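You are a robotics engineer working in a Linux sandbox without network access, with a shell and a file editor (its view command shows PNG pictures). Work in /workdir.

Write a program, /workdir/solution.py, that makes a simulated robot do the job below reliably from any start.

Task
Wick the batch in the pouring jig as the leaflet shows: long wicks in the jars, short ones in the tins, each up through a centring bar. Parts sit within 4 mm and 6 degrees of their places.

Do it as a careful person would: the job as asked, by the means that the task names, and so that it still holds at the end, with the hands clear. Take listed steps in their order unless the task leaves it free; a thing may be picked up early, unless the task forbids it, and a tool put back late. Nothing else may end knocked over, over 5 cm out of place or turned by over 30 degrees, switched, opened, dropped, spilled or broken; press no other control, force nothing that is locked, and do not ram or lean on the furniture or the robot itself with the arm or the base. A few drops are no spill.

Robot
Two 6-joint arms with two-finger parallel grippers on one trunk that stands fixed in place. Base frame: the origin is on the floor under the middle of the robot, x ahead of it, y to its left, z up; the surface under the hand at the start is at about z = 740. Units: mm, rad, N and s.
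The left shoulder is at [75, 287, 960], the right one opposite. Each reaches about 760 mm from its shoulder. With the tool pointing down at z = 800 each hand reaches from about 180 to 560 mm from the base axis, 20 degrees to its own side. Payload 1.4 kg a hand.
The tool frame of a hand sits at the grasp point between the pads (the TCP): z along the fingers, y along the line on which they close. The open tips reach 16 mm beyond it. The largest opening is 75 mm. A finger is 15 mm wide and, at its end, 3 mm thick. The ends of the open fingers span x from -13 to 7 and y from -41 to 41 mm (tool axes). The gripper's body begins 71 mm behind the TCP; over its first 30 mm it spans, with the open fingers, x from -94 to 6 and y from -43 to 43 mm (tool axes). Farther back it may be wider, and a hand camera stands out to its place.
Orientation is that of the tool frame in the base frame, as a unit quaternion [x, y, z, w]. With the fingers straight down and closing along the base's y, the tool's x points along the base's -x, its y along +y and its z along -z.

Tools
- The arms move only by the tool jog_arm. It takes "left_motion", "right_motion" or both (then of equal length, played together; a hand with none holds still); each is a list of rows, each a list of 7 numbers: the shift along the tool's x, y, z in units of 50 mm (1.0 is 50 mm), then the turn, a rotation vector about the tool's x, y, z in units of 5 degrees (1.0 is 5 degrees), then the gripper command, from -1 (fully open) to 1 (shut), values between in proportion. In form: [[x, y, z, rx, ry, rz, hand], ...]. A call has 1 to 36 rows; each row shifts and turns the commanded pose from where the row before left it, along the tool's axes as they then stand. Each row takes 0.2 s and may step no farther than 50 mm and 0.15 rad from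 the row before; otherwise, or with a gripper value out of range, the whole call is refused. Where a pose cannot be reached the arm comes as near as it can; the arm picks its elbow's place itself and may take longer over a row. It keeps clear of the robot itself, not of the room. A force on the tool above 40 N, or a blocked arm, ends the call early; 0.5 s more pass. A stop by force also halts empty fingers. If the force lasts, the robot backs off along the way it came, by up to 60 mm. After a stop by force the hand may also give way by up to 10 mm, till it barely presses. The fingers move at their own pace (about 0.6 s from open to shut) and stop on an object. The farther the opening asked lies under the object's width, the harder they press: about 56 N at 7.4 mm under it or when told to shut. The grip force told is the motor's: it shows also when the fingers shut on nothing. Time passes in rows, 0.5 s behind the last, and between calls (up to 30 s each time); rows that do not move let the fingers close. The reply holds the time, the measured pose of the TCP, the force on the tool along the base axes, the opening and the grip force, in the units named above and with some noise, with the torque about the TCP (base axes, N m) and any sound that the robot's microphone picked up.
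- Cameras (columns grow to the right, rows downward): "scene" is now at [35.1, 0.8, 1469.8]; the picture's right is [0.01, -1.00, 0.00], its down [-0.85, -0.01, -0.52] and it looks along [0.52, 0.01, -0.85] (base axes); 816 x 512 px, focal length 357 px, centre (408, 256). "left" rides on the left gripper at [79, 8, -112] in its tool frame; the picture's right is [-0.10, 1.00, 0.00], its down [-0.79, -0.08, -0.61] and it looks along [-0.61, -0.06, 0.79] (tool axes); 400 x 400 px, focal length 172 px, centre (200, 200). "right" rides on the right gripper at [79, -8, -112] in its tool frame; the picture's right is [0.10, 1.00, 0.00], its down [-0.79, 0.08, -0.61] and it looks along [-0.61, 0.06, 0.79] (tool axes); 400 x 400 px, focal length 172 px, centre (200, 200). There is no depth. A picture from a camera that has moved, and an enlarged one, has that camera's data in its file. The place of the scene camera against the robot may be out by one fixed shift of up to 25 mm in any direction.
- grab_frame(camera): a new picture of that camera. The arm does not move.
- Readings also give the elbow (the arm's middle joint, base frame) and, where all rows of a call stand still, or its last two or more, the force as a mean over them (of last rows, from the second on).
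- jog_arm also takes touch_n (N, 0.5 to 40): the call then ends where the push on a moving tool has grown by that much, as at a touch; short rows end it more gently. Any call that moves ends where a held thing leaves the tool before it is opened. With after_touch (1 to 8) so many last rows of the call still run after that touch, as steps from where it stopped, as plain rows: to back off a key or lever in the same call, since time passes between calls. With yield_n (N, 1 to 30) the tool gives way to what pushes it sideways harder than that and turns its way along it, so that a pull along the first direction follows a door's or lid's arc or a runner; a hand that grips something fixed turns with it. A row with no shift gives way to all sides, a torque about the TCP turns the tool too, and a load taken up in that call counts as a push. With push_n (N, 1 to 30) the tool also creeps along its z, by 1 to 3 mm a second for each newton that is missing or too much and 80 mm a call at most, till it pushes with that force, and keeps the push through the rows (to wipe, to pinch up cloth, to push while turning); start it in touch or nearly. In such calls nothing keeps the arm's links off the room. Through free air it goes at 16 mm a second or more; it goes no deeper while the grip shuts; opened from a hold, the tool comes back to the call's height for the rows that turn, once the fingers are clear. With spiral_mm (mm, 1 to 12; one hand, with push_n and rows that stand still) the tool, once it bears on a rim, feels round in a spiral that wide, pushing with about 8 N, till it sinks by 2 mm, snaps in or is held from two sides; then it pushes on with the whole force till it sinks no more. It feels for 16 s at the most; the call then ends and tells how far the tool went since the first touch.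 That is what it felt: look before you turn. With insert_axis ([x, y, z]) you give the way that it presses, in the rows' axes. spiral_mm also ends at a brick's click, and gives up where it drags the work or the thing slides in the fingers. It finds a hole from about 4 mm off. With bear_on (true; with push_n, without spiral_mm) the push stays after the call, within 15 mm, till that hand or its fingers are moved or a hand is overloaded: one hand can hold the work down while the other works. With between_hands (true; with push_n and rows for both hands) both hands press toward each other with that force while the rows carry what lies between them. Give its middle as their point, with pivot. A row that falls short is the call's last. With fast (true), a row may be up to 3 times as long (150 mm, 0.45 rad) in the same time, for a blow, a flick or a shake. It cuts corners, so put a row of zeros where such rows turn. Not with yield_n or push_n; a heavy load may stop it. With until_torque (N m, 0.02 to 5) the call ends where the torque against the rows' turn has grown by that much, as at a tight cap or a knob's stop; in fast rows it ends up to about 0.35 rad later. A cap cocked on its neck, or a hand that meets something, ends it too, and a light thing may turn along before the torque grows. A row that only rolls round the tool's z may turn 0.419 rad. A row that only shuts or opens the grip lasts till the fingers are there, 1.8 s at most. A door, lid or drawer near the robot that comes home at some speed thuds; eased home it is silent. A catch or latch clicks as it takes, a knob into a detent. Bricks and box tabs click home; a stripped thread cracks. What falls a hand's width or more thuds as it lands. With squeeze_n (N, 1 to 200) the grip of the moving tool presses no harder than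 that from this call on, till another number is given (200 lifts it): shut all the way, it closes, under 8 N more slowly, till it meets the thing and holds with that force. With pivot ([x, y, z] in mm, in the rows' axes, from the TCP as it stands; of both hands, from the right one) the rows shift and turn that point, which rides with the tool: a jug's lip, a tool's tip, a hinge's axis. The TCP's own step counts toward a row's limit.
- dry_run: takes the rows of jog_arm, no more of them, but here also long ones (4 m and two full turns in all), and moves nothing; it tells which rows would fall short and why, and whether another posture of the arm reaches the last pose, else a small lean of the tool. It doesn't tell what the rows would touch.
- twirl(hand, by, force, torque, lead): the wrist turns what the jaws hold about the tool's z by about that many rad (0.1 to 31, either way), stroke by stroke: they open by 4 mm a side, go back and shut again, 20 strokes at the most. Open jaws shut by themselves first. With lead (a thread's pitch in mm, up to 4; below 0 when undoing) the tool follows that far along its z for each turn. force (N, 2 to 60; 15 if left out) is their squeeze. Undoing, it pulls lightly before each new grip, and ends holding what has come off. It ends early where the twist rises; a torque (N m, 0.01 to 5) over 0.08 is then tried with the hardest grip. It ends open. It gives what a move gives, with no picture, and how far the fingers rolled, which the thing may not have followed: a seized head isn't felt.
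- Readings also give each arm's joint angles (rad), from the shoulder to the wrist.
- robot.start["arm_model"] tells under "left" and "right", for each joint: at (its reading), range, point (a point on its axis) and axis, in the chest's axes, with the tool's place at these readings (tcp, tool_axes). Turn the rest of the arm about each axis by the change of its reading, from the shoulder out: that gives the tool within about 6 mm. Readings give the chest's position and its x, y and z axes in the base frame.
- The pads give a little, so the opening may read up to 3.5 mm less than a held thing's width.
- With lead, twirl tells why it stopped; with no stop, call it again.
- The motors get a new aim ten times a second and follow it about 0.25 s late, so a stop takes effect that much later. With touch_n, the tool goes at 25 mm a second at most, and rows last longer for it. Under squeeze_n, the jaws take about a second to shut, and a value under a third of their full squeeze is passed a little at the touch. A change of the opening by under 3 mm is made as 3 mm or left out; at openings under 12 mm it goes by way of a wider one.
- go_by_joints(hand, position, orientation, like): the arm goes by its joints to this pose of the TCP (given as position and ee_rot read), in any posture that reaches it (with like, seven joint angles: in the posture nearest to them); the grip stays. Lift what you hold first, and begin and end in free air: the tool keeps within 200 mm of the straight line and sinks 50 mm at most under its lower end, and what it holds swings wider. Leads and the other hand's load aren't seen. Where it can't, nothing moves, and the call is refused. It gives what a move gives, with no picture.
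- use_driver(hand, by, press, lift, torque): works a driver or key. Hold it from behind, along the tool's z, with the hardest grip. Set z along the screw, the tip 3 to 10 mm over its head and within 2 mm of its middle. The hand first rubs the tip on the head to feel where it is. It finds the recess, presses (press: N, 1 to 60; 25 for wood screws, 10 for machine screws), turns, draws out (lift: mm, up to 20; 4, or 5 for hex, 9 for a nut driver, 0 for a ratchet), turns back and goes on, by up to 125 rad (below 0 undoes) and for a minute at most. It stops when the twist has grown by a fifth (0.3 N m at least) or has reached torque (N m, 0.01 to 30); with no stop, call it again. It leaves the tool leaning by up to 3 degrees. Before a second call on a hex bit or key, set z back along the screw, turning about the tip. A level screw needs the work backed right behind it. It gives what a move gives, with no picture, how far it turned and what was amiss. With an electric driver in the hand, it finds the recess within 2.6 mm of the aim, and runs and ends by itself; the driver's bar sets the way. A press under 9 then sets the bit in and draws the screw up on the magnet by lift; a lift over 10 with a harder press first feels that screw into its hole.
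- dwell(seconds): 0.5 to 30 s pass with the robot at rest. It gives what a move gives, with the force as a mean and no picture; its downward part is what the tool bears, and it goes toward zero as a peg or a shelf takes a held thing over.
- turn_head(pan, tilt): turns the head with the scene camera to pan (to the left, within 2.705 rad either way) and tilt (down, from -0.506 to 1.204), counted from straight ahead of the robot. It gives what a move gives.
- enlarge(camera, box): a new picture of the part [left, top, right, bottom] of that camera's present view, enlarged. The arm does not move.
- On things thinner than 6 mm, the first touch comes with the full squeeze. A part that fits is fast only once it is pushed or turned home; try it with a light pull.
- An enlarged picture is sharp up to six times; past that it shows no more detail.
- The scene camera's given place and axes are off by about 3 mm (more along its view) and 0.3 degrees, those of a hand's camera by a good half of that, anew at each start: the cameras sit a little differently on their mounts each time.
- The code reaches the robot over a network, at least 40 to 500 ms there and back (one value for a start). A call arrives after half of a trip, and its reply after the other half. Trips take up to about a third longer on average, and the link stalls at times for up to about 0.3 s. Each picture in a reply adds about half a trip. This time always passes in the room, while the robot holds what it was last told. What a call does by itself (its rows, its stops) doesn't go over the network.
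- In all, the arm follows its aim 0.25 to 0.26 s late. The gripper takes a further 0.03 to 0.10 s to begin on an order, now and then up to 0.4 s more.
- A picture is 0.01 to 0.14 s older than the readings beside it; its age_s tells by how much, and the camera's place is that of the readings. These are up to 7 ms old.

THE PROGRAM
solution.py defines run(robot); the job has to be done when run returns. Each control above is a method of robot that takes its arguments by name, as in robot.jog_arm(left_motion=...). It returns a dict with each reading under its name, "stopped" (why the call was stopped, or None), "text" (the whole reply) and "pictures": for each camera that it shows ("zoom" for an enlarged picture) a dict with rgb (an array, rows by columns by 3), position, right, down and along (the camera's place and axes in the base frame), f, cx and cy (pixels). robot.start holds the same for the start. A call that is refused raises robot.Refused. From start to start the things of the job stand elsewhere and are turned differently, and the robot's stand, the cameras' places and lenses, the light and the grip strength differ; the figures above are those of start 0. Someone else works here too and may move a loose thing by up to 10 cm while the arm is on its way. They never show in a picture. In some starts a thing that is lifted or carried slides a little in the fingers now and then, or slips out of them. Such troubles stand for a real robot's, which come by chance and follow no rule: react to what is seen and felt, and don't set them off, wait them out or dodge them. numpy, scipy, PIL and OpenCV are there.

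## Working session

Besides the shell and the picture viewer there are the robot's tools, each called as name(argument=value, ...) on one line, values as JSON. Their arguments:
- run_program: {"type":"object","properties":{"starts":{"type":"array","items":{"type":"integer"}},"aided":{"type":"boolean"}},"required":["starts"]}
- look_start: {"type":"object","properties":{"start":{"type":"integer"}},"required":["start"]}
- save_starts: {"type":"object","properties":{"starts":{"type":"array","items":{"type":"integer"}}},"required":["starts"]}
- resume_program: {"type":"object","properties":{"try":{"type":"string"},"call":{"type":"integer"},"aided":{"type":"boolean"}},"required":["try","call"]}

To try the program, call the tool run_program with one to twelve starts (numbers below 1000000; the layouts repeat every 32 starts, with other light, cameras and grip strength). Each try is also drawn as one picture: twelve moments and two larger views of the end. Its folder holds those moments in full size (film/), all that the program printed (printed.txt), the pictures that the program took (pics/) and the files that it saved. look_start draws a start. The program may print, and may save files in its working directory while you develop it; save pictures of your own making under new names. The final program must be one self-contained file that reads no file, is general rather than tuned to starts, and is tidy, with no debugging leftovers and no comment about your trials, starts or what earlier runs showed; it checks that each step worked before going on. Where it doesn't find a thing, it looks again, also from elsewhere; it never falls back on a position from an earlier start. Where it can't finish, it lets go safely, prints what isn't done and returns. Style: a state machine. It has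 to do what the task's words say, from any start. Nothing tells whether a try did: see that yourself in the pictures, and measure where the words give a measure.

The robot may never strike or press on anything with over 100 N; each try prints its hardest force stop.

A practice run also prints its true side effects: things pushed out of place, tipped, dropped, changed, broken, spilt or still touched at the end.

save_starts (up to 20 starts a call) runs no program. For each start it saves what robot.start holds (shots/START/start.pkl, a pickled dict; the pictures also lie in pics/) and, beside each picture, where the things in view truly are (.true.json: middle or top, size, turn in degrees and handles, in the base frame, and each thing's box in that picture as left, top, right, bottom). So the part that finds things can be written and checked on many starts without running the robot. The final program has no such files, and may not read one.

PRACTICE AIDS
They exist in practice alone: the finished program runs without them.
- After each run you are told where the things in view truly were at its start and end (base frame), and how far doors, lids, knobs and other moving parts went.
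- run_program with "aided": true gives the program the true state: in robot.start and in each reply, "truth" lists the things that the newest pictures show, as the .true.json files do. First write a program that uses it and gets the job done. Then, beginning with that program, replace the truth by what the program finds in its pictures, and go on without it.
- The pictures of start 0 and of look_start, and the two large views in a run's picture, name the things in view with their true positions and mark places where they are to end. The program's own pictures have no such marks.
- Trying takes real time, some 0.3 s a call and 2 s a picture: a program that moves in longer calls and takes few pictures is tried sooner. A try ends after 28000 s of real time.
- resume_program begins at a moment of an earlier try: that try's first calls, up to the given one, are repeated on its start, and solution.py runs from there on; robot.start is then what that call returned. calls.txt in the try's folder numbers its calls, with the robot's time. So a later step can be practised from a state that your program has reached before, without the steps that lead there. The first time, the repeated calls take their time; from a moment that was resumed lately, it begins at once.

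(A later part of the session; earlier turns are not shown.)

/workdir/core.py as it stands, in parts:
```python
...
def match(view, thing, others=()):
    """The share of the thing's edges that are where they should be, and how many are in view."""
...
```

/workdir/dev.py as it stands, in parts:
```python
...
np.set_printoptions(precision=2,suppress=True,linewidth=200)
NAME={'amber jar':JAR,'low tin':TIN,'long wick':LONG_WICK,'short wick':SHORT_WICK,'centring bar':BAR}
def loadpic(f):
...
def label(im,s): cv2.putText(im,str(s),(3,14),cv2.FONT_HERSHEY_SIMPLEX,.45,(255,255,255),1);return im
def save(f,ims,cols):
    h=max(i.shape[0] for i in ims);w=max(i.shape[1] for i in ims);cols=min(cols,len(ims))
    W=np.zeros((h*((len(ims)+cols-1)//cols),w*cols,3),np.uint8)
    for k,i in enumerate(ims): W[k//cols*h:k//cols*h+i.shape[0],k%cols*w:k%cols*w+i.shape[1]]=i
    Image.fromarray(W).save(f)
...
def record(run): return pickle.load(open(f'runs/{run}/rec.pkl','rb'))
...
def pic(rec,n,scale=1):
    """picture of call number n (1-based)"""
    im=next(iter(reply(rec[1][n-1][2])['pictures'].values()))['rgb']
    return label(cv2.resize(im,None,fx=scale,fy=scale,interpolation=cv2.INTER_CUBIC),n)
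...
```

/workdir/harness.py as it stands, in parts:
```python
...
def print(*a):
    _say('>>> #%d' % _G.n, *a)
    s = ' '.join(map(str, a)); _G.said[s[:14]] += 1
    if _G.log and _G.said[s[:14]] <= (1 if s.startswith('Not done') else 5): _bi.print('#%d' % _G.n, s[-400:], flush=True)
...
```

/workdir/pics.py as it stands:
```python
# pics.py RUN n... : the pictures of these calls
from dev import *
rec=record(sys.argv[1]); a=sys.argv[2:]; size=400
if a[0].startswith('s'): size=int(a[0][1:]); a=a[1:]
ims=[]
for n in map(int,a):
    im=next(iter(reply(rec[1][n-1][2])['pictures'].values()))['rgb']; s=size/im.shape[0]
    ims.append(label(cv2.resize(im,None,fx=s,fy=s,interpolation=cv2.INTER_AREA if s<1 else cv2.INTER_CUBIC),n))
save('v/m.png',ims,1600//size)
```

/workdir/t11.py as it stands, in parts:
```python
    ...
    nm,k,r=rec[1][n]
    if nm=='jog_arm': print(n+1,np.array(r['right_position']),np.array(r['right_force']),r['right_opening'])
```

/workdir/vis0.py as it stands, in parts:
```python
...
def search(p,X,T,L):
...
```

```bash
cd /workdir; show(){ awk -v a=$2 -v b=$3 '{ if (match($0,/#[0-9]+/)) {n=substr($0,RSTART+1,RLENGTH-1)+0}; if (n>=a && n<=b) print substr($0,1,210)}' runs/019_start$1/log.txt; }; echo 20; show 20 84 160; echo; show 20 690 765
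```

```text
20
#86 SURVEY {'jar': 3, 'tin': 1, 'bar': 5, 'short wick': 2, 'long wick': 3} [0, 1, 0, 0, 0]
#86 t=127 CHOOSE tin at [558.8 -28.3] -> 3 left tilt 32 az -15/-30 open 74 gap 6/6
  #89 part True s=0.92 loc [-1.2  0.3 -1.6 -0.1  0.5 -0.4] |  true-est [ 0.7 -0.6  0. ] tilt 0/0.0
  #92 part True s=0.78 loc [-0.7 -0.9 -0.3 -0.1 -0.  -0.1] |  true-est [ 1.2 -1.4  0. ] tilt 0/0.0
  #93 settle True n=0 from [ 0.2 -1.  -0.7] to [ 0.2 -1.  -0.7  0.3  0.1  0.3]
  #96 part True s=0.89 loc [ 1.1 -0.4  0.8 -0.2 -0.2  0.1] |  true-est [ 0.6 -0.2  0. ] tilt 0/0.0
  #103 settle True n=7 from [2.2 1.4 4.1] to [-0.6  0.  -1.2 -0.1  0.1 -0.3]
  #107 load True s=0.97 loc [ 0.3  1.2 -0.8  0.1  0.1  0.2] | hold [14.3 -0.1 21.7] axis [-30.6   0.1 -48.4] open 52.2 fits 0.75/0.97 true-est [ 2.3 -0.4 -1. ] tilt 1/1.4
  #110 load True s=0.96 loc [ 0.8  1.2 -2.8  0.4 -0.2 -0.3] | hold [14.3 -0.1 21.7] axis [-30.7  -0.  -48.4] open 52.2 fits 0.96/0.95 true-est [ 1.3  0.1 -1. ] tilt 1/1.1
  #113 load True s=0.92 loc [ 0.8  0.3  0.4  0.1 -0.3  0.1] | hold [14.4 -0.2 21.7] axis [-30.8   0.1 -48.3] open 52.2 fits 0.92/0.92 true-est [ 1.  -0.9 -0.5] tilt 1/0.3
  #117 settle True n=4 from [0. 0. 4.] to [ 0.3  0.3 -0.6  0.2 -0.1  0.4]
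  #118 glide [-0.3 -1.4  9.1 -0.1 -0.2 -0. ] F [-2.1  2.4  5.6]
>>> #118 Trying again: the tin did not come down into its place
  #121 load True s=0.95 loc [-0.3  0.3 -1.2  0.1  0.2 -0.1] | hold [14.4 -0.2 21.7] axis [-30.7   0.1 -48.4] open 52.2 fits 0.95/0.95 true-est [ 0.4  0.  -0.2] tilt 0/0.5
  #124 load True s=0.95 loc [ 0.1 -0.1 -0.1 -0.   0.1 -0. ] | hold [14.5 -0.3 21.7] axis [-30.7   0.2 -48.4] open 52.2 fits 0.95/0.95 true-est [ 0.4 -0.5 -0.4] tilt 1/0.4
  #127 load True s=0.83 loc [ 0.6  0.   0.7  0.  -0.   0. ] | hold [14.3 -0.1 21.7] axis [-30.6   0.  -48.5] open 52.2 fits 0.83/0.88 true-est [ 0.9 -0.4 -1. ] tilt 1/0.2
  #135 settle True n=8 from [ 0.1 -1.6  4.5] to [ 1.4 -1.5  1.   0.  -0.3  0.4]
  #136 glide [ 0.1 -1.6  8.9  0.2 -0.3  0. ] F [-0.3  1.2  7. ]
>>> #136 Trying again: the tin did not come down into its place
  #139 load True s=0.96 loc [-0.5  0.5 -1.2  0.1  0.1  0. ] | hold [14.2 -0.2 21.8] axis [-30.4   0.3 -48.6] open 52.2 fits 0.96/0.95 true-est [ 0.5 -0.7 -0.7] tilt 1/0.3
  #142 load True s=0.96 loc [ 0.1 -0.4 -0.  -0.  -0.  -0.1] | hold [14.3 -0.2 21.8] axis [-30.5   0.2 -48.5] open 52.2 fits 0.96/0.96 true-est [ 0.5 -0.1 -0.1] tilt 1/0.4
  #145 load True s=0.85 loc [0.5 0.  0.6 0.  0.  0. ] | hold [14.2 -0.1 21.7] axis [-30.2   0.  -48.7] open 52.2 fits 0.85/0.91 true-est [ 0.8 -0.2 -0.8] tilt 1/0.6
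  #149 settle True n=4 from [ 0.4 -1.9  4.3] to [-0.3  0.5 -1.4  0.2 -0.2  0.1]
  #150 glide [-0.2  1.   2.4  0.   0.2  0.1] F [-2.3  0.5  2.2]
  #154 check True s=0.88 loc [-1.9 -1.  -0.6  0.1  0.1 -0.3] | off [-0.4 -0.5  0.1  0.1 -0.1 -0. ] top [-0.5 -0.5  0.1] fits 0.88/0.88 tip None true-est [ 0.4 -0.5  0.4] tilt 0/0.1
#154 t=214 CHOOSE jar at [ 552.2 -285.4] -> 4 right tilt 0 az -105/105 open 74 gap 20/22
  #158 part True s=0.93 loc [-1.   0.1  2.3  0.3 -0.3 -0. ] |  true-est [-0.4 -0.5  0. ] tilt 0/0.0

  #692 load True s=1.0 loc [-0.2  0.1 -0.5 -0.  -0.1  0. ] | hold [-1.2 -0.  16.7] axis [ -0.4   0.4 -57.3] open 19.6 fits 1.00/1.00 true-est [ 0.3 -0.  -0.2] tilt 0/0.6 yaw 0.1
  #695 load True s=0.98 loc [-0.9  0.7  0.7  0.1 -0.4  0.2] | hold [-1.  -0.  16.6] axis [ -0.4   0.4 -57.3] open 19.6 fits 0.98/1.00 true-est [0.  0.7 0.8] tilt 1/0.3 yaw -0.4
  #698 load True s=0.96 loc [-0.6  0.3 -0.1  0.  -0.  -0. ] | hold [-1.1 -0.1 16.6] axis [ -0.5   0.4 -57.3] open 19.6 fits 0.96/0.95 true-est [0.2 0.1 0.7] tilt 1/0.0 yaw 0.3
  #700 settle True n=2 from [-0.6  0.7  3.6] to [-0.1  0.4 -0.7 -0.3  0.6 -0. ]
  #701 glide [-0.  -0.1  0.5  0.1  0.1 -0.3] F [0.3 1.3 1.5]
  #702 glide [ 0.7 -0.9 -0.4 -0.   0.1 -0.2] F [-0.3  0.4  0.2]
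  tip (True, array([-0.5, -0.1, -0. ])) true-est [-0.1 -0.4  0.3] tilt 0/0.3
  #703 glide [-0.5  0.6  1.   0.  -0.   0.2] F [-1.1 -0.9  1.2]
  #705 load True s=0.97 loc [ 0.6 -1.5  0.3  0.1 -0.3 -0.2] | hold [-1.  -0.  16.6] axis [ -0.4   0.4 -57.3] open 19.6 fits 0.97/0.95 true-est [0.6 0.2 1.2] tilt 1/0.2 yaw 0.1
  #711 settle True n=6 from [ 0.4 -1.2  4.3] to [-0.3 -0.1  0.1 -0.1 -0.4  0.3]
  #712 glide [-0.2  0.5  6.8  0.  -0.3  0.1] F [-0.8 -0.6  4.8]
>>> #712 Trying again: the bar did not come down into its place
  #715 load True s=1.0 loc [-0.2  0.4 -0.4 -0.1 -0.1  0.1] | hold [-1.   0.  16.6] axis [ -0.8   0.4 -57.3] open 19.6 fits 1.00/0.95 true-est [0.  0.3 0.5] tilt 1/0.3 yaw 0.0
  #718 load True s=0.96 loc [-0.1 -0.5  0.  -0.1 -0.2 -0.1] | hold [-0.9  0.  16.7] axis [ -0.7   0.4 -57.3] open 19.6 fits 0.96/1.00 true-est [ 0.8 -0.3  1.5] tilt 1/0.1 yaw 0.0
  #721 load True s=0.98 loc [-0.9  1.2  0.   0.1  0.   0.2] | hold [-1.   0.  16.6] axis [ -0.7   0.4 -57.3] open 19.6 fits 0.98/0.95 true-est [0.9 0.  1.1] tilt 1/0.2 yaw -0.1
  #724 settle True n=3 from [-0.3  1.9  3.2] to [-0.6 -0.3 -1.1  0.2  0.5 -0. ]
  #725 glide [-1.5  1.  -1.2  0.2  0.1  0.1] F [ 0.8 -0.1  1.4]
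  #726 glide [-0.5 -0.4 -0.7  0.1 -0.  -0.4] F [-0.3  0.3  1.7]
  tip (True, array([-0.5,  0.1, -0. ])) true-est [-0.8 -0.4  0.3] tilt 2/0.5
  #727 glide [ 0.3  0.1  0.5  0.1 -0.1 -0. ] F [-3.  -0.7  0.7]
  #729 load True s=1.0 loc [ 0.2 -0.1  0.4  0.1 -0.2  0. ] | hold [-1.   0.  16.7] axis [ -0.7   0.4 -57.3] open 19.6 fits 1.00/1.00 true-est [0.2 0.5 0.7] tilt 1/0.2 yaw 0.2
  #734 settle True n=5 from [ 0.8 -0.5  3.8] to [ 0.3  0.6  0.2 -0.1  0.   0.3]
  #735 glide [ 2.   0.1  6.4  0.1 -0.3 -0.2] F [-0.9 -0.4  6.3]
>>> #735 Trying again: the bar did not come down into its place
  #738 load True s=1.0 loc [-0.1  0.2 -0.1  0.   0.   0.1] | hold [-1.   0.  16.6] axis [ -0.8   0.4 -57.3] open 19.6 fits 1.00/0.95 true-est [0.7 0.  1.2] tilt 1/0.2 yaw 0.1
  #741 load True s=0.98 loc [-0.1 -0.9 -0.  -0.1 -0.2 -0.3] | hold [-0.9  0.1 16.7] axis [ -0.8   0.4 -57.3] open 19.6 fits 0.98/1.00 true-est [ 0.7 -0.3  1.3] tilt 1/0.3 yaw 0.3
  #744 load True s=0.96 loc [-0.7  1.1  0.2 -0.  -0.   0.2] | hold [-0.9  0.  16.7] axis [ -0.8   0.4 -57.3] open 19.6 fits 0.96/0.98 true-est [0.7 0.6 1. ] tilt 1/0.1 yaw -0.0
  #748 settle True n=4 from [-0.6  1.8  4.3] to [-0.1 -0.1  0.1  0.3  0.3 -0.1]
  #749 glide [ 0.2  1.4 -0.8  0.   0.2 -0.2] F [-0.3 -0.7  1.2]
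  #750 glide [ 0.8  0.  -0.4  0.  -0.2 -0.2] F [0.2 0.2 1.2]
  tip (True, array([ 0.3, -0. ,  0. ])) true-est [1.  0.6 0.3] tilt 1/0.4
  #751 glide [ 0.3 -1.5 -0.  -0.1 -0.1 -0.1] F [-0.5 -0.1  0.2]
  #753 load True s=0.95 loc [ 0.1  0.3  0.5  0.1 -0.1  0.1] | hold [-0.9  0.  16.7] axis [ -0.8   0.4 -57.3] open 19.6 fits 0.95/0.95 true-est [0.3 0.5 1.4] tilt 1/0.1 yaw 0.3
  #756 settle True n=3 from [ 0.7 -1.5  3.1] to [-0.5 -0.1  0.1  0.   0.2  0.2]
  #757 glide [-0.9  0.9  2.2  0.  -0.  -0.1] F [ 0.5 -0.2  4. ]
  #761 check True s=0.89 loc [ 0.2 -1.  -0.3 -0.1 -0.2 -0.2] | off [-1.  -0.9  0.4  0.3 -0.2 -0.4] top [-1.1 -1.   0.4] fits 0.89/0.99 tip 1.0 true-est [ 1.  -0.   0.1] tilt 0/0.3 yaw 0.4
```

```bash
cd /workdir; grep -l "left the" runs/*/log.txt runs/*/printed.txt runs/*/calls.txt 2>/dev/null; for f in $(grep -l "left the" runs/*/log.txt); do echo $f; grep -B8 -A8 -m1 "left the" $f | cut -c1-200; done; ls runs | sed 's/_start/ /' | awk '{a[$1]=a[$1]" "$2} END{for(k in a) print k,a[k]}' | sort | tail -12
```

```text
runs/015_start12/log.txt
runs/011_start3/printed.txt
runs/015_start12/printed.txt
runs/015_start12/log.txt
  #134 check True s=0.97 loc [-0.7 -1.3 -0.2 -0.1  0.1 -0.3] | off [-0.2  0.3  0.7  0.2 -0.4 -0. ] top [-0.8  0.1  0.7] fits 0.97/0.94 tip None true-est [-0.5 -0.2 -0.2] tilt 0/0.5
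#134 t=199 CHOOSE jar at [ 501.7 -184.1] -> 4 right tilt 0 az -60/-60 open 74 gap 16/14
  #138 part True s=0.93 loc [ 0.6 -0.7  0.5  0.1  0.1  0. ] |  true-est [-0.2 -0.1 -0. ] tilt 0/0.0
  #141 part True s=0.92 loc [ 0.1 -0.   0.2  0.1  0.  -0. ] |  true-est [-0.1 -0.2 -0. ] tilt 0/0.0
  #142 settle True n=0 from [-0.4  0.6 -0.4] to [-0.4  0.6 -0.4  0.3  0.2  0. ]
  #145 part True s=0.88 loc [ 0.1 -0.1 -0.4  0.1 -0.1  0. ] |  true-est [ 0.2 -0.3 -0. ] tilt 0/0.0
  #145 settle True n=0 from [ 0.5  1.1 -0.4] to [ 0.5  1.1 -0.4  0.3 -0.   0.1]
  #149 load True s=0.87 loc [ 0.   0.2 -0.6  0.  -0.1  0. ] | hold [-1.4  0.1 50.6] axis [  0.4  -0.  -57.3] open 53.5 fits 0.64/0.87 true-est [ 0.3 -0.   0.2] tilt 0/0.4
>>> #150 STOPPED stopped in row 6 (right hand): the held thing left the tool; the commanded pose is now the measured one
>>> #150 TEXT ['stopped in row 6 (right hand): the held thing left the tool; the commanded pose is now the measured one']
>>> #151 Setback: the jar has left the fingers
#160 SURVEY {'jar': 1, 'bar': 5, 'short wick': 2, 'long wick': 3} [1, 1, 0, 1, 0]
#160 t=234 CHOOSE jar at [545.2 -30.6] -> 2 right tilt 32 az 30/60 open 74 gap 31/14
  #163 part True s=0.95 loc [-0.5 -0.9  0.1 -0.2  0.2 -0.1] |  true-est [0.3 0.6 0. ] tilt 0/0.0
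  #166 part True s=0.94 loc [-0.7  0.8 -0.3  0.1  0.1  0.2] |  true-est [0.2 1.  0. ] tilt 0/0.0
  #167 settle True n=0 from [ 0.1 -0.3 -0.8] to [ 0.1 -0.3 -0.8  0.  -0.   0.1]
  #170 part True s=0.86 loc [ 0.1  0.3 -0.1 -0.2 -0.1 -0. ] |  true-est [0.1 0.5 0. ] tilt 0/0.0
007  0 1 10 11 2 3 4 5 6 7 8 9
008  0
009  0
010  5
011  3
012  3
013  3
014  0 5
015  12 13 14 2 47 48
016  12
018  17
019  13 14 15 17 2 20 23 24 25 26 48 9
```

```bash
cd /workdir; cat > t31.py <<'E'
# slides of the held part, from the truth in the records: hold (true centre in the tool frame by readings) between looks
from dev import *
import re
for d in sorted(glob.glob('runs/01[5-9]_*'))+sorted(glob.glob('runs/02*')):
    if not os.path.exists(d+'/log.txt'): continue
    last=None; out=[]
    for l in open(d+'/log.txt'):
        m=re.search(r'CHOOSE (\w+)',l)
        if m: kind=m.group(1); last=None
        m=re.search(r'#(\d+) load .*hold \[(.*?)\] axis \[(.*?)\].*true-est \[(.*?)\] tilt (\d+)/([\d.]+)',l)
        if m:
            h,a,e=[np.array(x.split(),float) for x in m.group(2,3,4)]
            if last is not None and (np.linalg.norm(h-last[0])>2.5 or np.linalg.norm(a-last[1])>3): out.append('#%s %s dh %s da %.0f err %s tilt %s/%s'%(m.group(1),kind,h-last[0],np.linalg.norm(a-last[1]),e,m.group(5),m.group(6)))
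            elif last is None and int(m.group(5))>3: out.append('#%s %s first, tilt %s/%s err %s'%(m.group(1),kind,m.group(5),m.group(6),e))
            last=h,a
    if out: print(d); print('\n'.join('   '+o for o in out[:8]))
E
python3 t31.py
```

```text
runs/015_start13
   #373 long dh [-2.7 -0.3  1.1] da 2 err [-3.7  0.7  1.1] tilt 1/1.5
runs/015_start14
   #509 bar dh [ 2.   0.  -3.2] da 3 err [ 0.1  0.  -0.5] tilt 0/2.8
runs/015_start2
   #388 long dh [-2.9  0.3  1.7] da 2 err [-1.1 -2.7 -1.1] tilt 2/2.1
   #491 bar dh [ 1.8 -0.1 -2.5] da 3 err [ 0.7  0.8 -0.3] tilt 0/2.7
runs/015_start47
   #260 short dh [ 1.   0.1 -5.2] da 5 err [-0.1 -0.4 -1.4] tilt 5/4.1
   #275 short dh [-0.9 -0.2  3.7] da 4 err [-0.1 -0.4  2.1] tilt 0/4.1
   #281 short dh [ 1.7  0.2 -5.2] da 5 err [ 0.5 -1.5 -2.3] tilt 4/4.4
   #519 bar dh [ 1.8 -0.2 -3.3] da 3 err [0.4 1.4 0.2] tilt 0/2.4
   #611 bar dh [ 3.9  0.1 -2.3] da 13 err [-0.5  0.6  1.5] tilt 1/13.1
   #624 bar dh [-0.8 -0.1  3.4] da 12 err [-2.   0.1 -1.4] tilt 14/13.1
runs/019_start25
   #563 bar dh [ 4.8 -0.2  0. ] da 8 err [ 0.9 -0.   4.1] tilt 1/8.3
runs/019_start48
   #504 bar dh [0.2 0.  2.5] da 4 err [-1.1  0.1  1.6] tilt 3/3.4
```

```bash
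cd /workdir; grep -B6 -A6 -m1 "left the" runs/011_start3/printed.txt | cut -c1-200; cat > t32.py <<'E'
from dev import *
rec=record('015_start12')
for n in (146,147,149,150,151,152,153):
    nm,kw,r=rec[1][n-1]; print(n,nm,r.get('right_position'),r.get('right_opening'),r['text'][-200:].replace('\n',' | ') if nm=='jog_arm' else '')
for n in (149,155,156,157,158,159,160):
    print(n,[ {k:t[k] for k in t if k!='box'} for t in rec[1][n-1][2].get('truth') or [] if t['name']=='amber jar'])
save('v/m.png',[pic(rec,n) for n in range(155,161)],3)
E
python3 t32.py; grep -c . runs/016_start12/log.txt; grep '>>>' runs/016_start12/log.txt | head
```

```text
  #208 part True s=0.97 loc [ 0.4  0.3  0.3  0.  -0.2 -0. ] |  true-est [-0.3 -0.3  0. ] tilt 0/0.0
  #210 settle True n=2 from [ 1.5 -0.4 10.3] to [ 0.8 -0.2  0.8  0.1 -0.2 -0.2]
  #211 glide [ 1.2  0.2 -0.5 -0.1 -0.1 -0.2] F [-0.3  0.1  1.2]
  #213 part True s=1.0 loc [ 0.4 -0.3  0.3  0.  -0.1  0. ] |  true-est [-0.2 -0.5  0. ] tilt 0/0.0
  #214 settle True n=1 from [ 1.6 -0.2 -0.9] to [-1.3  0.  -1.  -0.2  0.2 -0.1]
  #218 load False s=0.62 loc [ 0.1 -0.1 -0.5 -0.1 -0.  -0.1] | hold [-3.6 -0.1 63.9] axis [  1.8  -0.3 -57.3] open 1.1 true-est [-0.7 -1.9  5.6] tilt 0/1.6
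Setback: the short wick has left the fingers
#226 SURVEY {'bar': 5, 'short wick': 2, 'long wick': 3} [1, 1, 1, 1, 1]
#226 t=336 CHOOSE short wick at [359.9 230.4] -> 3 left tilt 0 az -90/15 open 30 gap 24/11
  #229 part True s=1.0 loc [-0.4 -0.2  0.4 -0.2 -0.3  0.1] |  true-est [ 0.4 -0.1  0. ] tilt 0/0.0
  #232 part True s=1.0 loc [ 0.2 -0.2  0.3 -0.2 -0.1  0.1] |  true-est [0.5 0.  0. ] tilt 0/0.0
  #234 settle True n=2 from [ 1.   0.3 12.2] to [ 0.4  0.3 -0.4  0.1  0.1 -0.3]
  #235 glide [-1.   0.9 -0.7  0.3  0.3 -0.3] F [0.2 0.2 1.6]
146 jog_arm [505.7, -175.1, 793.0] 53.5  1114.0] | right joints allow a turn about the tool's z of: [0.698, -3.316] | chest position: [-0.0, -0.0, 960.0] | chest axes: [[1.0, 0.0, 0.0], [0.0, 1.0, 0.0], [0.0, 0.0, 1.0]] | head pan, tilt: [0.0, 1.0]
147 jog_arm [505.1, -175.6, 814.8] 53.5  1121.0] | right joints allow a turn about the tool's z of: [0.698, -3.316] | chest position: [-0.0, -0.0, 960.0] | chest axes: [[1.0, 0.0, 0.0], [0.0, 1.0, 0.0], [0.0, 0.0, 1.0]] | head pan, tilt: [0.0, 1.0]
149 enlarge None None 
150 jog_arm [504.0, -176.7, 872.3] 30.8 60.0] | chest axes: [[1.0, 0.0, 0.0], [0.0, 1.0, 0.0], [0.0, 0.0, 1.0]] | head pan, tilt: [0.0, 1.0] | stopped in row 6 (right hand): the held thing left the tool; the commanded pose is now the measured one
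151 jog_arm [504.1, -176.4, 872.4] 74.6  1134.0] | right joints allow a turn about the tool's z of: [0.698, -3.316] | chest position: [-0.0, -0.0, 960.0] | chest axes: [[1.0, 0.0, 0.0], [0.0, 1.0, 0.0], [0.0, 0.0, 1.0]] | head pan, tilt: [0.0, 1.0]
152 jog_arm [502.9, -176.6, 898.0] 74.6  1137.0] | right joints allow a turn about the tool's z of: [0.698, -3.316] | chest position: [-0.0, -0.0, 960.0] | chest axes: [[1.0, 0.0, 0.0], [0.0, 1.0, 0.0], [0.0, 0.0, 1.0]] | head pan, tilt: [0.0, 1.0]
153 go_by_joints [502.9, -176.1, 897.5] 74.6 
149 [{'name': 'amber jar', 'centre': [434.0, 80.0, 787.0], 'size': [54.0, 54.0, 68.0], 'yaw': 94.0, 'tilt': 0, 'foot_top_z': [753.0, 821.0]}, {'name': 'amber jar', 'centre': [552.0, -24.0, 774.0], 'size': [54.0, 54.0, 68.0], 'yaw': -2.0, 'tilt': 0, 'foot_top_z': [740.0, 808.0]}, {'name': 'amber jar', 'centre': [507.0, -178.0, 795.0], 'size': [54.0, 54.0, 68.0], 'yaw': 101.0, 'tilt': 0, 'foot_top_z': [761.0, 829.0]}]
155 [{'name': 'amber jar', 'centre': [434.0, 80.0, 787.0], 'size': [54.0, 54.0, 68.0], 'yaw': 94.0, 'tilt': 0, 'foot_top_z': [753.0, 821.0]}, {'name': 'amber jar', 'centre': [552.0, -24.0, 774.0], 'size': [54.0, 54.0, 68.0], 'yaw': -2.0, 'tilt': 0, 'foot_top_z': [740.0, 808.0]}, {'name': 'amber jar', 'centre': [592.0, -217.0, 767.0], 'size': [54.0, 54.0, 68.0], 'yaw': 81.0, 'tilt': 90, 'foot_top_z': [733.0, 801.0]}]
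156 [{'name': 'amber jar', 'centre': [434.0, 80.0, 787.0], 'size': [54.0, 54.0, 68.0], 'yaw': 94.0, 'tilt': 0, 'foot_top_z': [753.0, 821.0]}, {'name': 'amber jar', 'centre': [552.0, -24.0, 774.0], 'size': [54.0, 54.0, 68.0], 'yaw': -2.0, 'tilt': 0, 'foot_top_z': [740.0, 808.0]}, {'name': 'amber jar', 'centre': [592.0, -217.0, 767.0], 'size': [54.0, 54.0, 68.0], 'yaw': 81.0, 'tilt': 90, 'foot_top_z': [733.0, 801.0]}]
157 [{'name': 'amber jar', 'centre': [434.0, 80.0, 787.0], 'size': [54.0, 54.0, 68.0], 'yaw': 94.0, 'tilt': 0, 'foot_top_z': [753.0, 821.0]}, {'name': 'amber jar', 'centre': [552.0, -24.0, 774.0], 'size': [54.0, 54.0, 68.0], 'yaw': -2.0, 'tilt': 0, 'foot_top_z': [740.0, 808.0]}, {'name': 'amber jar', 'centre': [592.0, -217.0, 767.0], 'size': [54.0, 54.0, 68.0], 'yaw': 81.0, 'tilt': 90, 'foot_top_z': [733.0, 801.0]}]
158 [{'name': 'amber jar', 'centre': [434.0, 80.0, 787.0], 'size': [54.0, 54.0, 68.0], 'yaw': 94.0, 'tilt': 0, 'foot_top_z': [753.0, 821.0]}, {'name': 'amber jar', 'centre': [552.0, -24.0, 774.0], 'size': [54.0, 54.0, 68.0], 'yaw': -2.0, 'tilt': 0, 'foot_top_z': [740.0, 808.0]}, {'name': 'amber jar', 'centre': [592.0, -217.0, 767.0], 'size': [54.0, 54.0, 68.0], 'yaw': 81.0, 'tilt': 90, 'foot_top_z': [733.0, 801.0]}]
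159 [{'name': 'amber jar', 'centre': [434.0, 80.0, 787.0], 'size': [54.0, 54.0, 68.0], 'yaw': 94.0, 'tilt': 0, 'foot_top_z': [753.0, 821.0]}, {'name': 'amber jar', 'centre': [552.0, -24.0, 774.0], 'size': [54.0, 54.0, 68.0], 'yaw': -2.0, 'tilt': 0, 'foot_top_z': [740.0, 808.0]}, {'name': 'amber jar', 'centre': [592.0, -217.0, 767.0], 'size': [54.0, 54.0, 68.0], 'yaw': 81.0, 'tilt': 90, 'foot_top_z': [733.0, 801.0]}]
160 [{'name': 'amber jar', 'centre': [434.0, 80.0, 787.0], 'size': [54.0, 54.0, 68.0], 'yaw': 94.0, 'tilt': 0, 'foot_top_z': [753.0, 821.0]}, {'name': 'amber jar', 'centre': [552.0, -24.0, 774.0], 'size': [54.0, 54.0, 68.0], 'yaw': -2.0, 'tilt': 0, 'foot_top_z': [740.0, 808.0]}, {'name': 'amber jar', 'centre': [592.0, -217.0, 767.0], 'size': [54.0, 54.0, 68.0], 'yaw': 81.0, 'tilt': 90, 'foot_top_z': [733.0, 801.0]}]grep: runs/016_start12/log.txt: No such file or directory
grep: runs/016_start12/log.txt: No such file or directory
```

```bash
cd /workdir; cat > show.sh <<'E'
#!/bin/bash
# show.sh RUN a b : log lines between these calls
awk -v a=$2 -v b=$3 '{ if (match($0,/#[0-9]+/)) {n=substr($0,RSTART+1,RLENGTH-1)+0}; if (n>=a && n<=b) print substr($0,1,200)}' runs/$1/log.txt
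E
chmod +x show.sh; ./show.sh 019_start9 500 545;  ./show.sh 019_start9 600 645; python3 pics.py 019_start9 508 509 511 512 517 518 626 627 629 630 631
```

```text
  #501 settle True n=2 from [1.8 0.1 4. ] to [-0.1  0.1 -0.8  0.1  0.1  0. ]
  #502 glide [ 0.2 -0.9  1.4 -0.1 -0.1  0. ] F [-0.8  1.1  2.4]
  #506 check True s=1.0 loc [ 0.   0.2 -1.3  0.  -0.2  0.1] | off [ 0.6  0.1  0.4 -0.  -0.  -0. ] top [0.6 0.1 0.4] fits 1.00/1.00 tip 1.0 true-est [ 0.4 -0.1  0.1] tilt 0/0.0 yaw 0.0
#506 t=849 CHOOSE bar at [ 227.  -455.4] -> 4 right tilt 0 az -38/0 open 40 gap 8/38
  #510 part True s=1.0 loc [ 0.2 -0.2  1.3  0.4 -0.5 -0.2] |  true-est [ 0.6 -0.4 -0. ] tilt 0/0.0 yaw 0.3
  #513 part True s=0.83 loc [-0.2  0.3  0.7  0.  -0.1  0.1] |  true-est [ 1.4 -0.3 -0. ] tilt 0/0.0 yaw 0.2
  #515 settle True n=1 from [ 1.5  0.6 -0.4] to [ 0.9 -0.  -0.4  0.2  0.  -0. ]
  #518 part False s=0.0 loc FAILED |  true-est [-3.1 -9.2 -0. ] tilt 0/0.0 yaw -1.7
>>> #518 Setback: the bar is not between the fingers
#525 SURVEY {'bar': 3} [2, 3, 2, 3, 2]
#525 t=874 CHOOSE bar at [292.3 -84.2] -> 2 right tilt 8 az 159/0 open 40 gap 9/38
  #529 part True s=0.91 loc [ 0.2 -0.  -0.6 -0.  -0.5 -0.2] |  true-est [-0.2 -0.1 -0. ] tilt 0/0.0 yaw 0.1
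  #532 part True s=1.0 loc [ 1.  -0.6  0.1 -0.  -0.2 -0.1] |  true-est [-0.1 -0.1 -0. ] tilt 0/0.0 yaw 0.2
  #534 settle True n=1 from [ 0.2 -2.2  0.2] to [-0.4 -1.  -0.7 -0.1  0.1  0.2]
  #537 part True s=0.88 loc [ 0.9 -0.3 -0.2 -0.   0.  -0. ] |  true-est [-0.  -0.1 -0. ] tilt 0/0.0 yaw 0.1
  #544 settle True n=7 from [-1.3 -2.2  0.1] to [ 0.1  0.3  0.3  0.5 -0.   0.1]
  #601 load True s=0.76 loc [ 1.  -0.1  0.5  0.  -0.1 -0. ] | hold [ 5.8 -0.3 18.9] axis [-29.7  -0.  -49. ] open 19.6 fits 0.76/0.72 true-est [-0.8 -0.2  1.8] tilt 1/0.1 yaw -0.4
  #602 settle True n=1 from [1.8 2.2 1.7] to [-0.2  0.2  0.6  0.2  0.3 -0.3]
  #603 glide [ 0.8  0.1  0.5 -0.2 -0.1 -0.1] F [-0.3 -0.8  4.1]
  #607 check True s=1.0 loc [ 0.1  0.7 -0.5  0.1  0.   0.1] | off [-0.7  0.6 -0.2 -0.2  0.1 -0.7] top [-0.7  0.7 -0.2] fits 1.00/1.00 tip 1.0 true-est [-0.3  0.3  0.7] tilt 0/0.3 yaw -0.3
#607 t=1019 CHOOSE bar at [ 226.9 -455.4] -> 4 right tilt 0 az -38/0 open 40 gap 8/38
  #611 part True s=1.0 loc [ 0.4 -0.1  1.2  0.3 -0.6 -0.2] |  true-est [ 0.2 -0.2 -0. ] tilt 0/0.0 yaw 0.2
  #614 part True s=0.85 loc [-0.1  0.3  0.6  0.  -0.1  0.1] |  true-est [ 1.4 -0.2 -0. ] tilt 0/0.0 yaw 0.2
  #615 settle True n=0 from [-0.1 -1.   0.1] to [-0.1 -1.   0.1  0.2  0.3 -0.3]
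  #618 part False s=0.0 loc FAILED |  true-est [-8.   2.5 -0. ] tilt 0/0.0 yaw -1.0
>>> #618 Setback: the bar is not between the fingers
#625 SURVEY {'bar': 1} [3, 3, 3, 3, 2]
#625 t=1049 CHOOSE bar at [ 227.  -455.4] -> [ 280.  -103.9  740. ] right tilt 0 az -38/90 SLIDE open 40 gap 7/28
  #628 part True s=0.94 loc [ 0.3 -0.1  0.7  0.3 -0.5 -0.1] |  true-est [ 0.6 -0.1 -0. ] tilt 0/0.0 yaw 0.2
  #631 part False s=0.0 loc FAILED |  true-est [ 1.2 -0.6 -0. ] tilt 0/0.0 yaw 0.6
>>> #631 Setback: the bar or a thing near it is not where it was
#638 SURVEY {'bar': 1} [3, 3, 3, 3, 2]
#638 t=1072 CHOOSE bar at [ 227.  -455.4] -> [ 280.  -103.9  740. ] right tilt 0 az -38/90 SLIDE open 40 gap 7/28
  #641 part True s=0.93 loc [ 0.5 -0.4  0.8  0.2 -0.5 -0. ] |  true-est [-0.1  0.  -0. ] tilt 0/0.0 yaw 0.2
  #644 part False s=0.0 loc FAILED |  true-est [ 1.4 -0.3 -0. ] tilt 0/0.0 yaw 0.6
>>> #644 Setback: the bar or a thing near it is not where it wasTraceback (most recent call last):
  File "/workdir/pics.py", line 7, in <module>
    im=next(iter(reply(rec[1][n-1][2])['pictures'].values()))['rgb']; s=size/im.shape[0]
       ~~~~^^^^^^^^^^^^^^^^^^^^^^^^^^^^^^^^^^^^^^^^^^^^^^^^^^
StopIteration
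```

```bash
cd /workdir; python3 pics.py 019_start9 509 510 512 513 517 518 630 631
```

```text
(no output)
```

View /workdir/v/m.png

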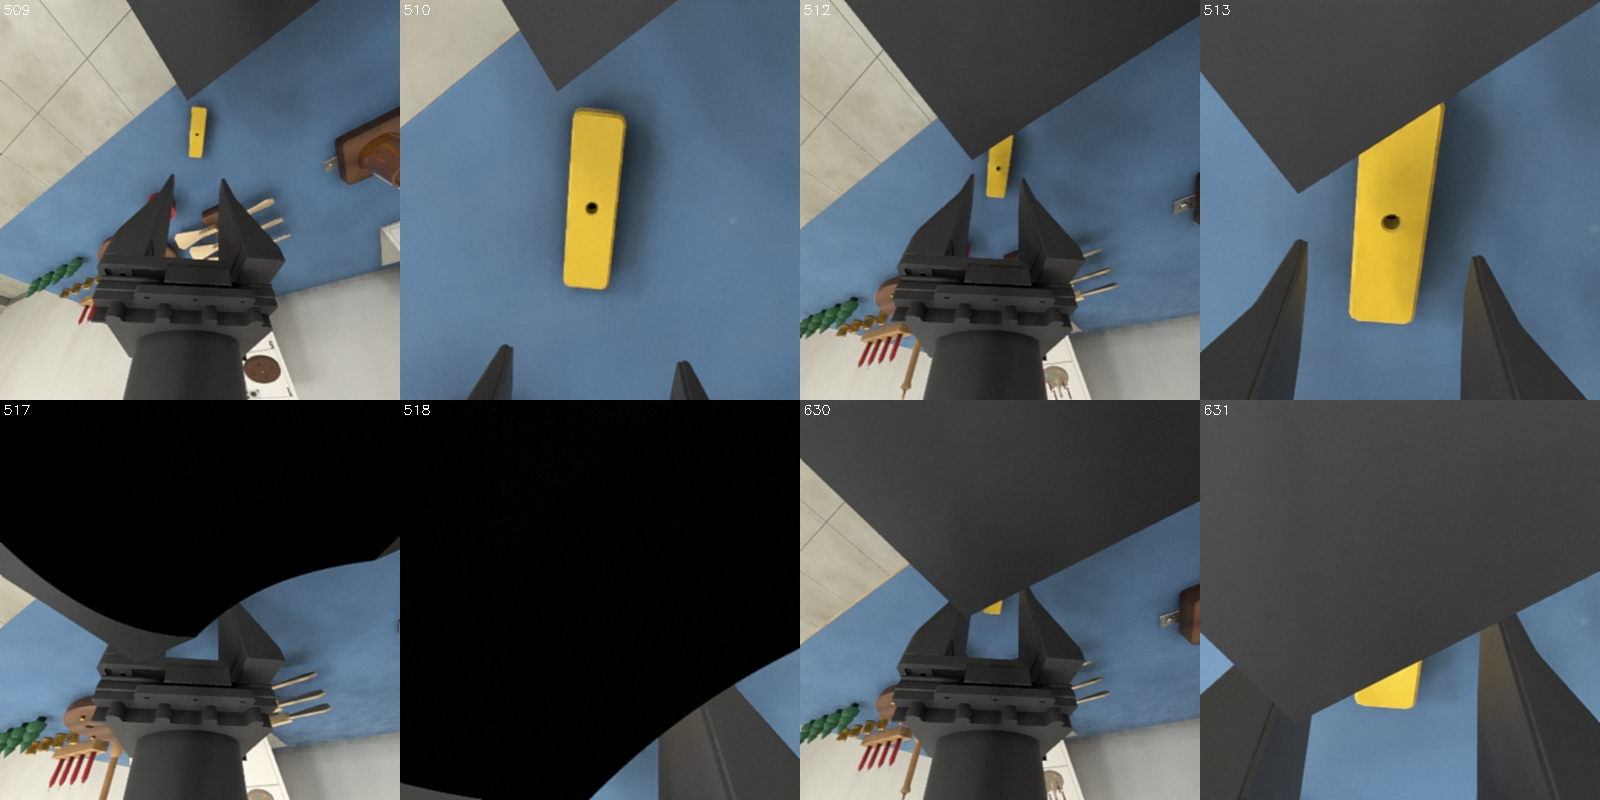

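```bash
cd /workdir; ./show.sh 019_start20 68 80; ./show.sh 019_start48 462 478;  ./show.sh 019_start48 70 78; ./show.sh 019_start2 548 560; cat > t33.py <<'E'
from dev import *
ims=[]
for a in sys.argv[1:]:
    run,ns=a.split(':'); rec=record(run)
    for n in ns.split(','): ims.append(label(cv2.resize(pic(rec,int(n)),(400,400),interpolation=cv2.INTER_AREA),'       '+run))
save('v/m.png',ims,4)
E
python3 t33.py 019_start20:78,79 019_start48:476,477,76,77 019_start2:557,558 019_start25:560,563,566,573
```

```text
  #69 check True s=0.92 loc [ 0.3  0.1 -0.6  0.   0.2  0.1] | off [ 0.8 -0.3 -0.1 -0.1  0.3 -0. ] top [ 1.  -0.2 -0.1] fits 0.92/0.88 tip None true-est [0.1 0.2 0.6] tilt 0/0.3
#69 t=105 CHOOSE tin at [559.  -28.2] -> 3 right tilt 32 az 15/-30 open 74 gap 9/6
  #72 part True s=0.97 loc [-0.3  1.7  0.9  0.2  0.6  0.6] |  true-est [ 1.6 -0.1  0. ] tilt 0/0.0
  #75 part True s=0.82 loc [ 0.  -0.2  1.2 -0.   0.1  0.2] |  true-est [1.9 0.4 0. ] tilt 0/0.0
  #76 settle True n=0 from [-0.8 -0.9  0.6] to [-0.8 -0.9  0.6  0.  -0.1 -0. ]
  #79 part False s=None loc [ 0.6 -0.1 -0.1 -0.1 -0.1  0. ] |  true-est [1.9 0.4 0. ] tilt 0/0.0
>>> #79 Setback: the tin is not between the fingers
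  #465 check True s=0.99 loc [-0.1  0.9 -0.7  0.  -0.1  0.2] | off [-1.3 -0.6 -0.   0.2 -0.1  0.7] top [-1.3 -0.7 -0. ] fits 0.99/1.00 tip 1.0 true-est [0.3 0.6 0.5] tilt 0/0.2 yaw 0.3
#465 t=817 CHOOSE bar at [210.2 162.6] -> 1 left tilt 0 az 30/-0 open 40 gap 8/22
  #469 part True s=0.99 loc [ 1.   0.9  2.3  0.1 -0.5  0.3] |  true-est [ 0.8 -0.2  0. ] tilt 0/0.0 yaw 0.4
  #472 part True s=0.67 loc [ 1.4  0.3  0.6 -0.  -0.3  0.1] |  true-est [ 1.4 -0.5  0. ] tilt 0/0.0 yaw 0.4
  #474 settle True n=1 from [-1.9  1.5 -1.6] to [-1.1  0.5 -0.7 -0.1 -0.3 -0.2]
  #477 part False s=0.0 loc [ 0.4 -0.8  0.2  0.  -0.  -0. ] |  true-est [11.9  4.4  0. ] tilt 0/0.0 yaw -1.7
>>> #477 Setback: the bar is not between the fingers
  #71 check True s=0.87 loc [-0.6  1.  -0.6  0.1  0.1  0.2] | off [-0.4  0.   0.7  0.1  0.1  0. ] top [-0.3 -0.1  0.7] fits 0.87/0.87 tip None true-est [ 0.3  0.  -0.2] tilt 0/0.2
#71 t=134 CHOOSE tin at [ 522.1 -349.8] -> 1 right tilt 0 az 90/135 open 74 gap 24/6
  #74 part True s=0.78 loc [-0.1  1.9 -0.1  0.7  0.2  0. ] |  true-est [ 0.2 -0.3 -0. ] tilt 0/0.0
  #77 part False s=0.0 loc [0.4 0.1 0.2 0.2 0.2 0. ] |  true-est [-55.7  -4.2  -0. ] tilt 0/0.0
>>> #77 Setback: the tin or a thing near it is not where it was
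  #551 check True s=0.91 loc [ 0.7 -1.1 -1.1 -0.1 -0.  -0.2] | off [-0.4 -0.5  0.7  0.2 -0.  -0.1] top [-0.4 -0.6  0.7] fits 0.92/0.99 tip 1.0 true-est [ 1.4  0.6 -0.2] tilt 0/0.2 yaw 0.1
#551 t=809 CHOOSE bar at [534.5 -72.7] -> 0 left tilt 44 az -76/-0 open 40 gap 26/50
  #555 part True s=1.0 loc [-0.4  0.8  0.1  0.5 -0.3  0.1] |  true-est [ 0.5 -0.3 -0. ] tilt 0/0.0 yaw -0.2
  #558 part False s=0.0 loc [-0.5  0.5 -0.5  0.2  0.3  0. ] |  true-est [-33.6  48.3  -0. ] tilt 0/0.0 yaw -6.4
>>> #558 Setback: the bar or a thing near it is not where it was
```

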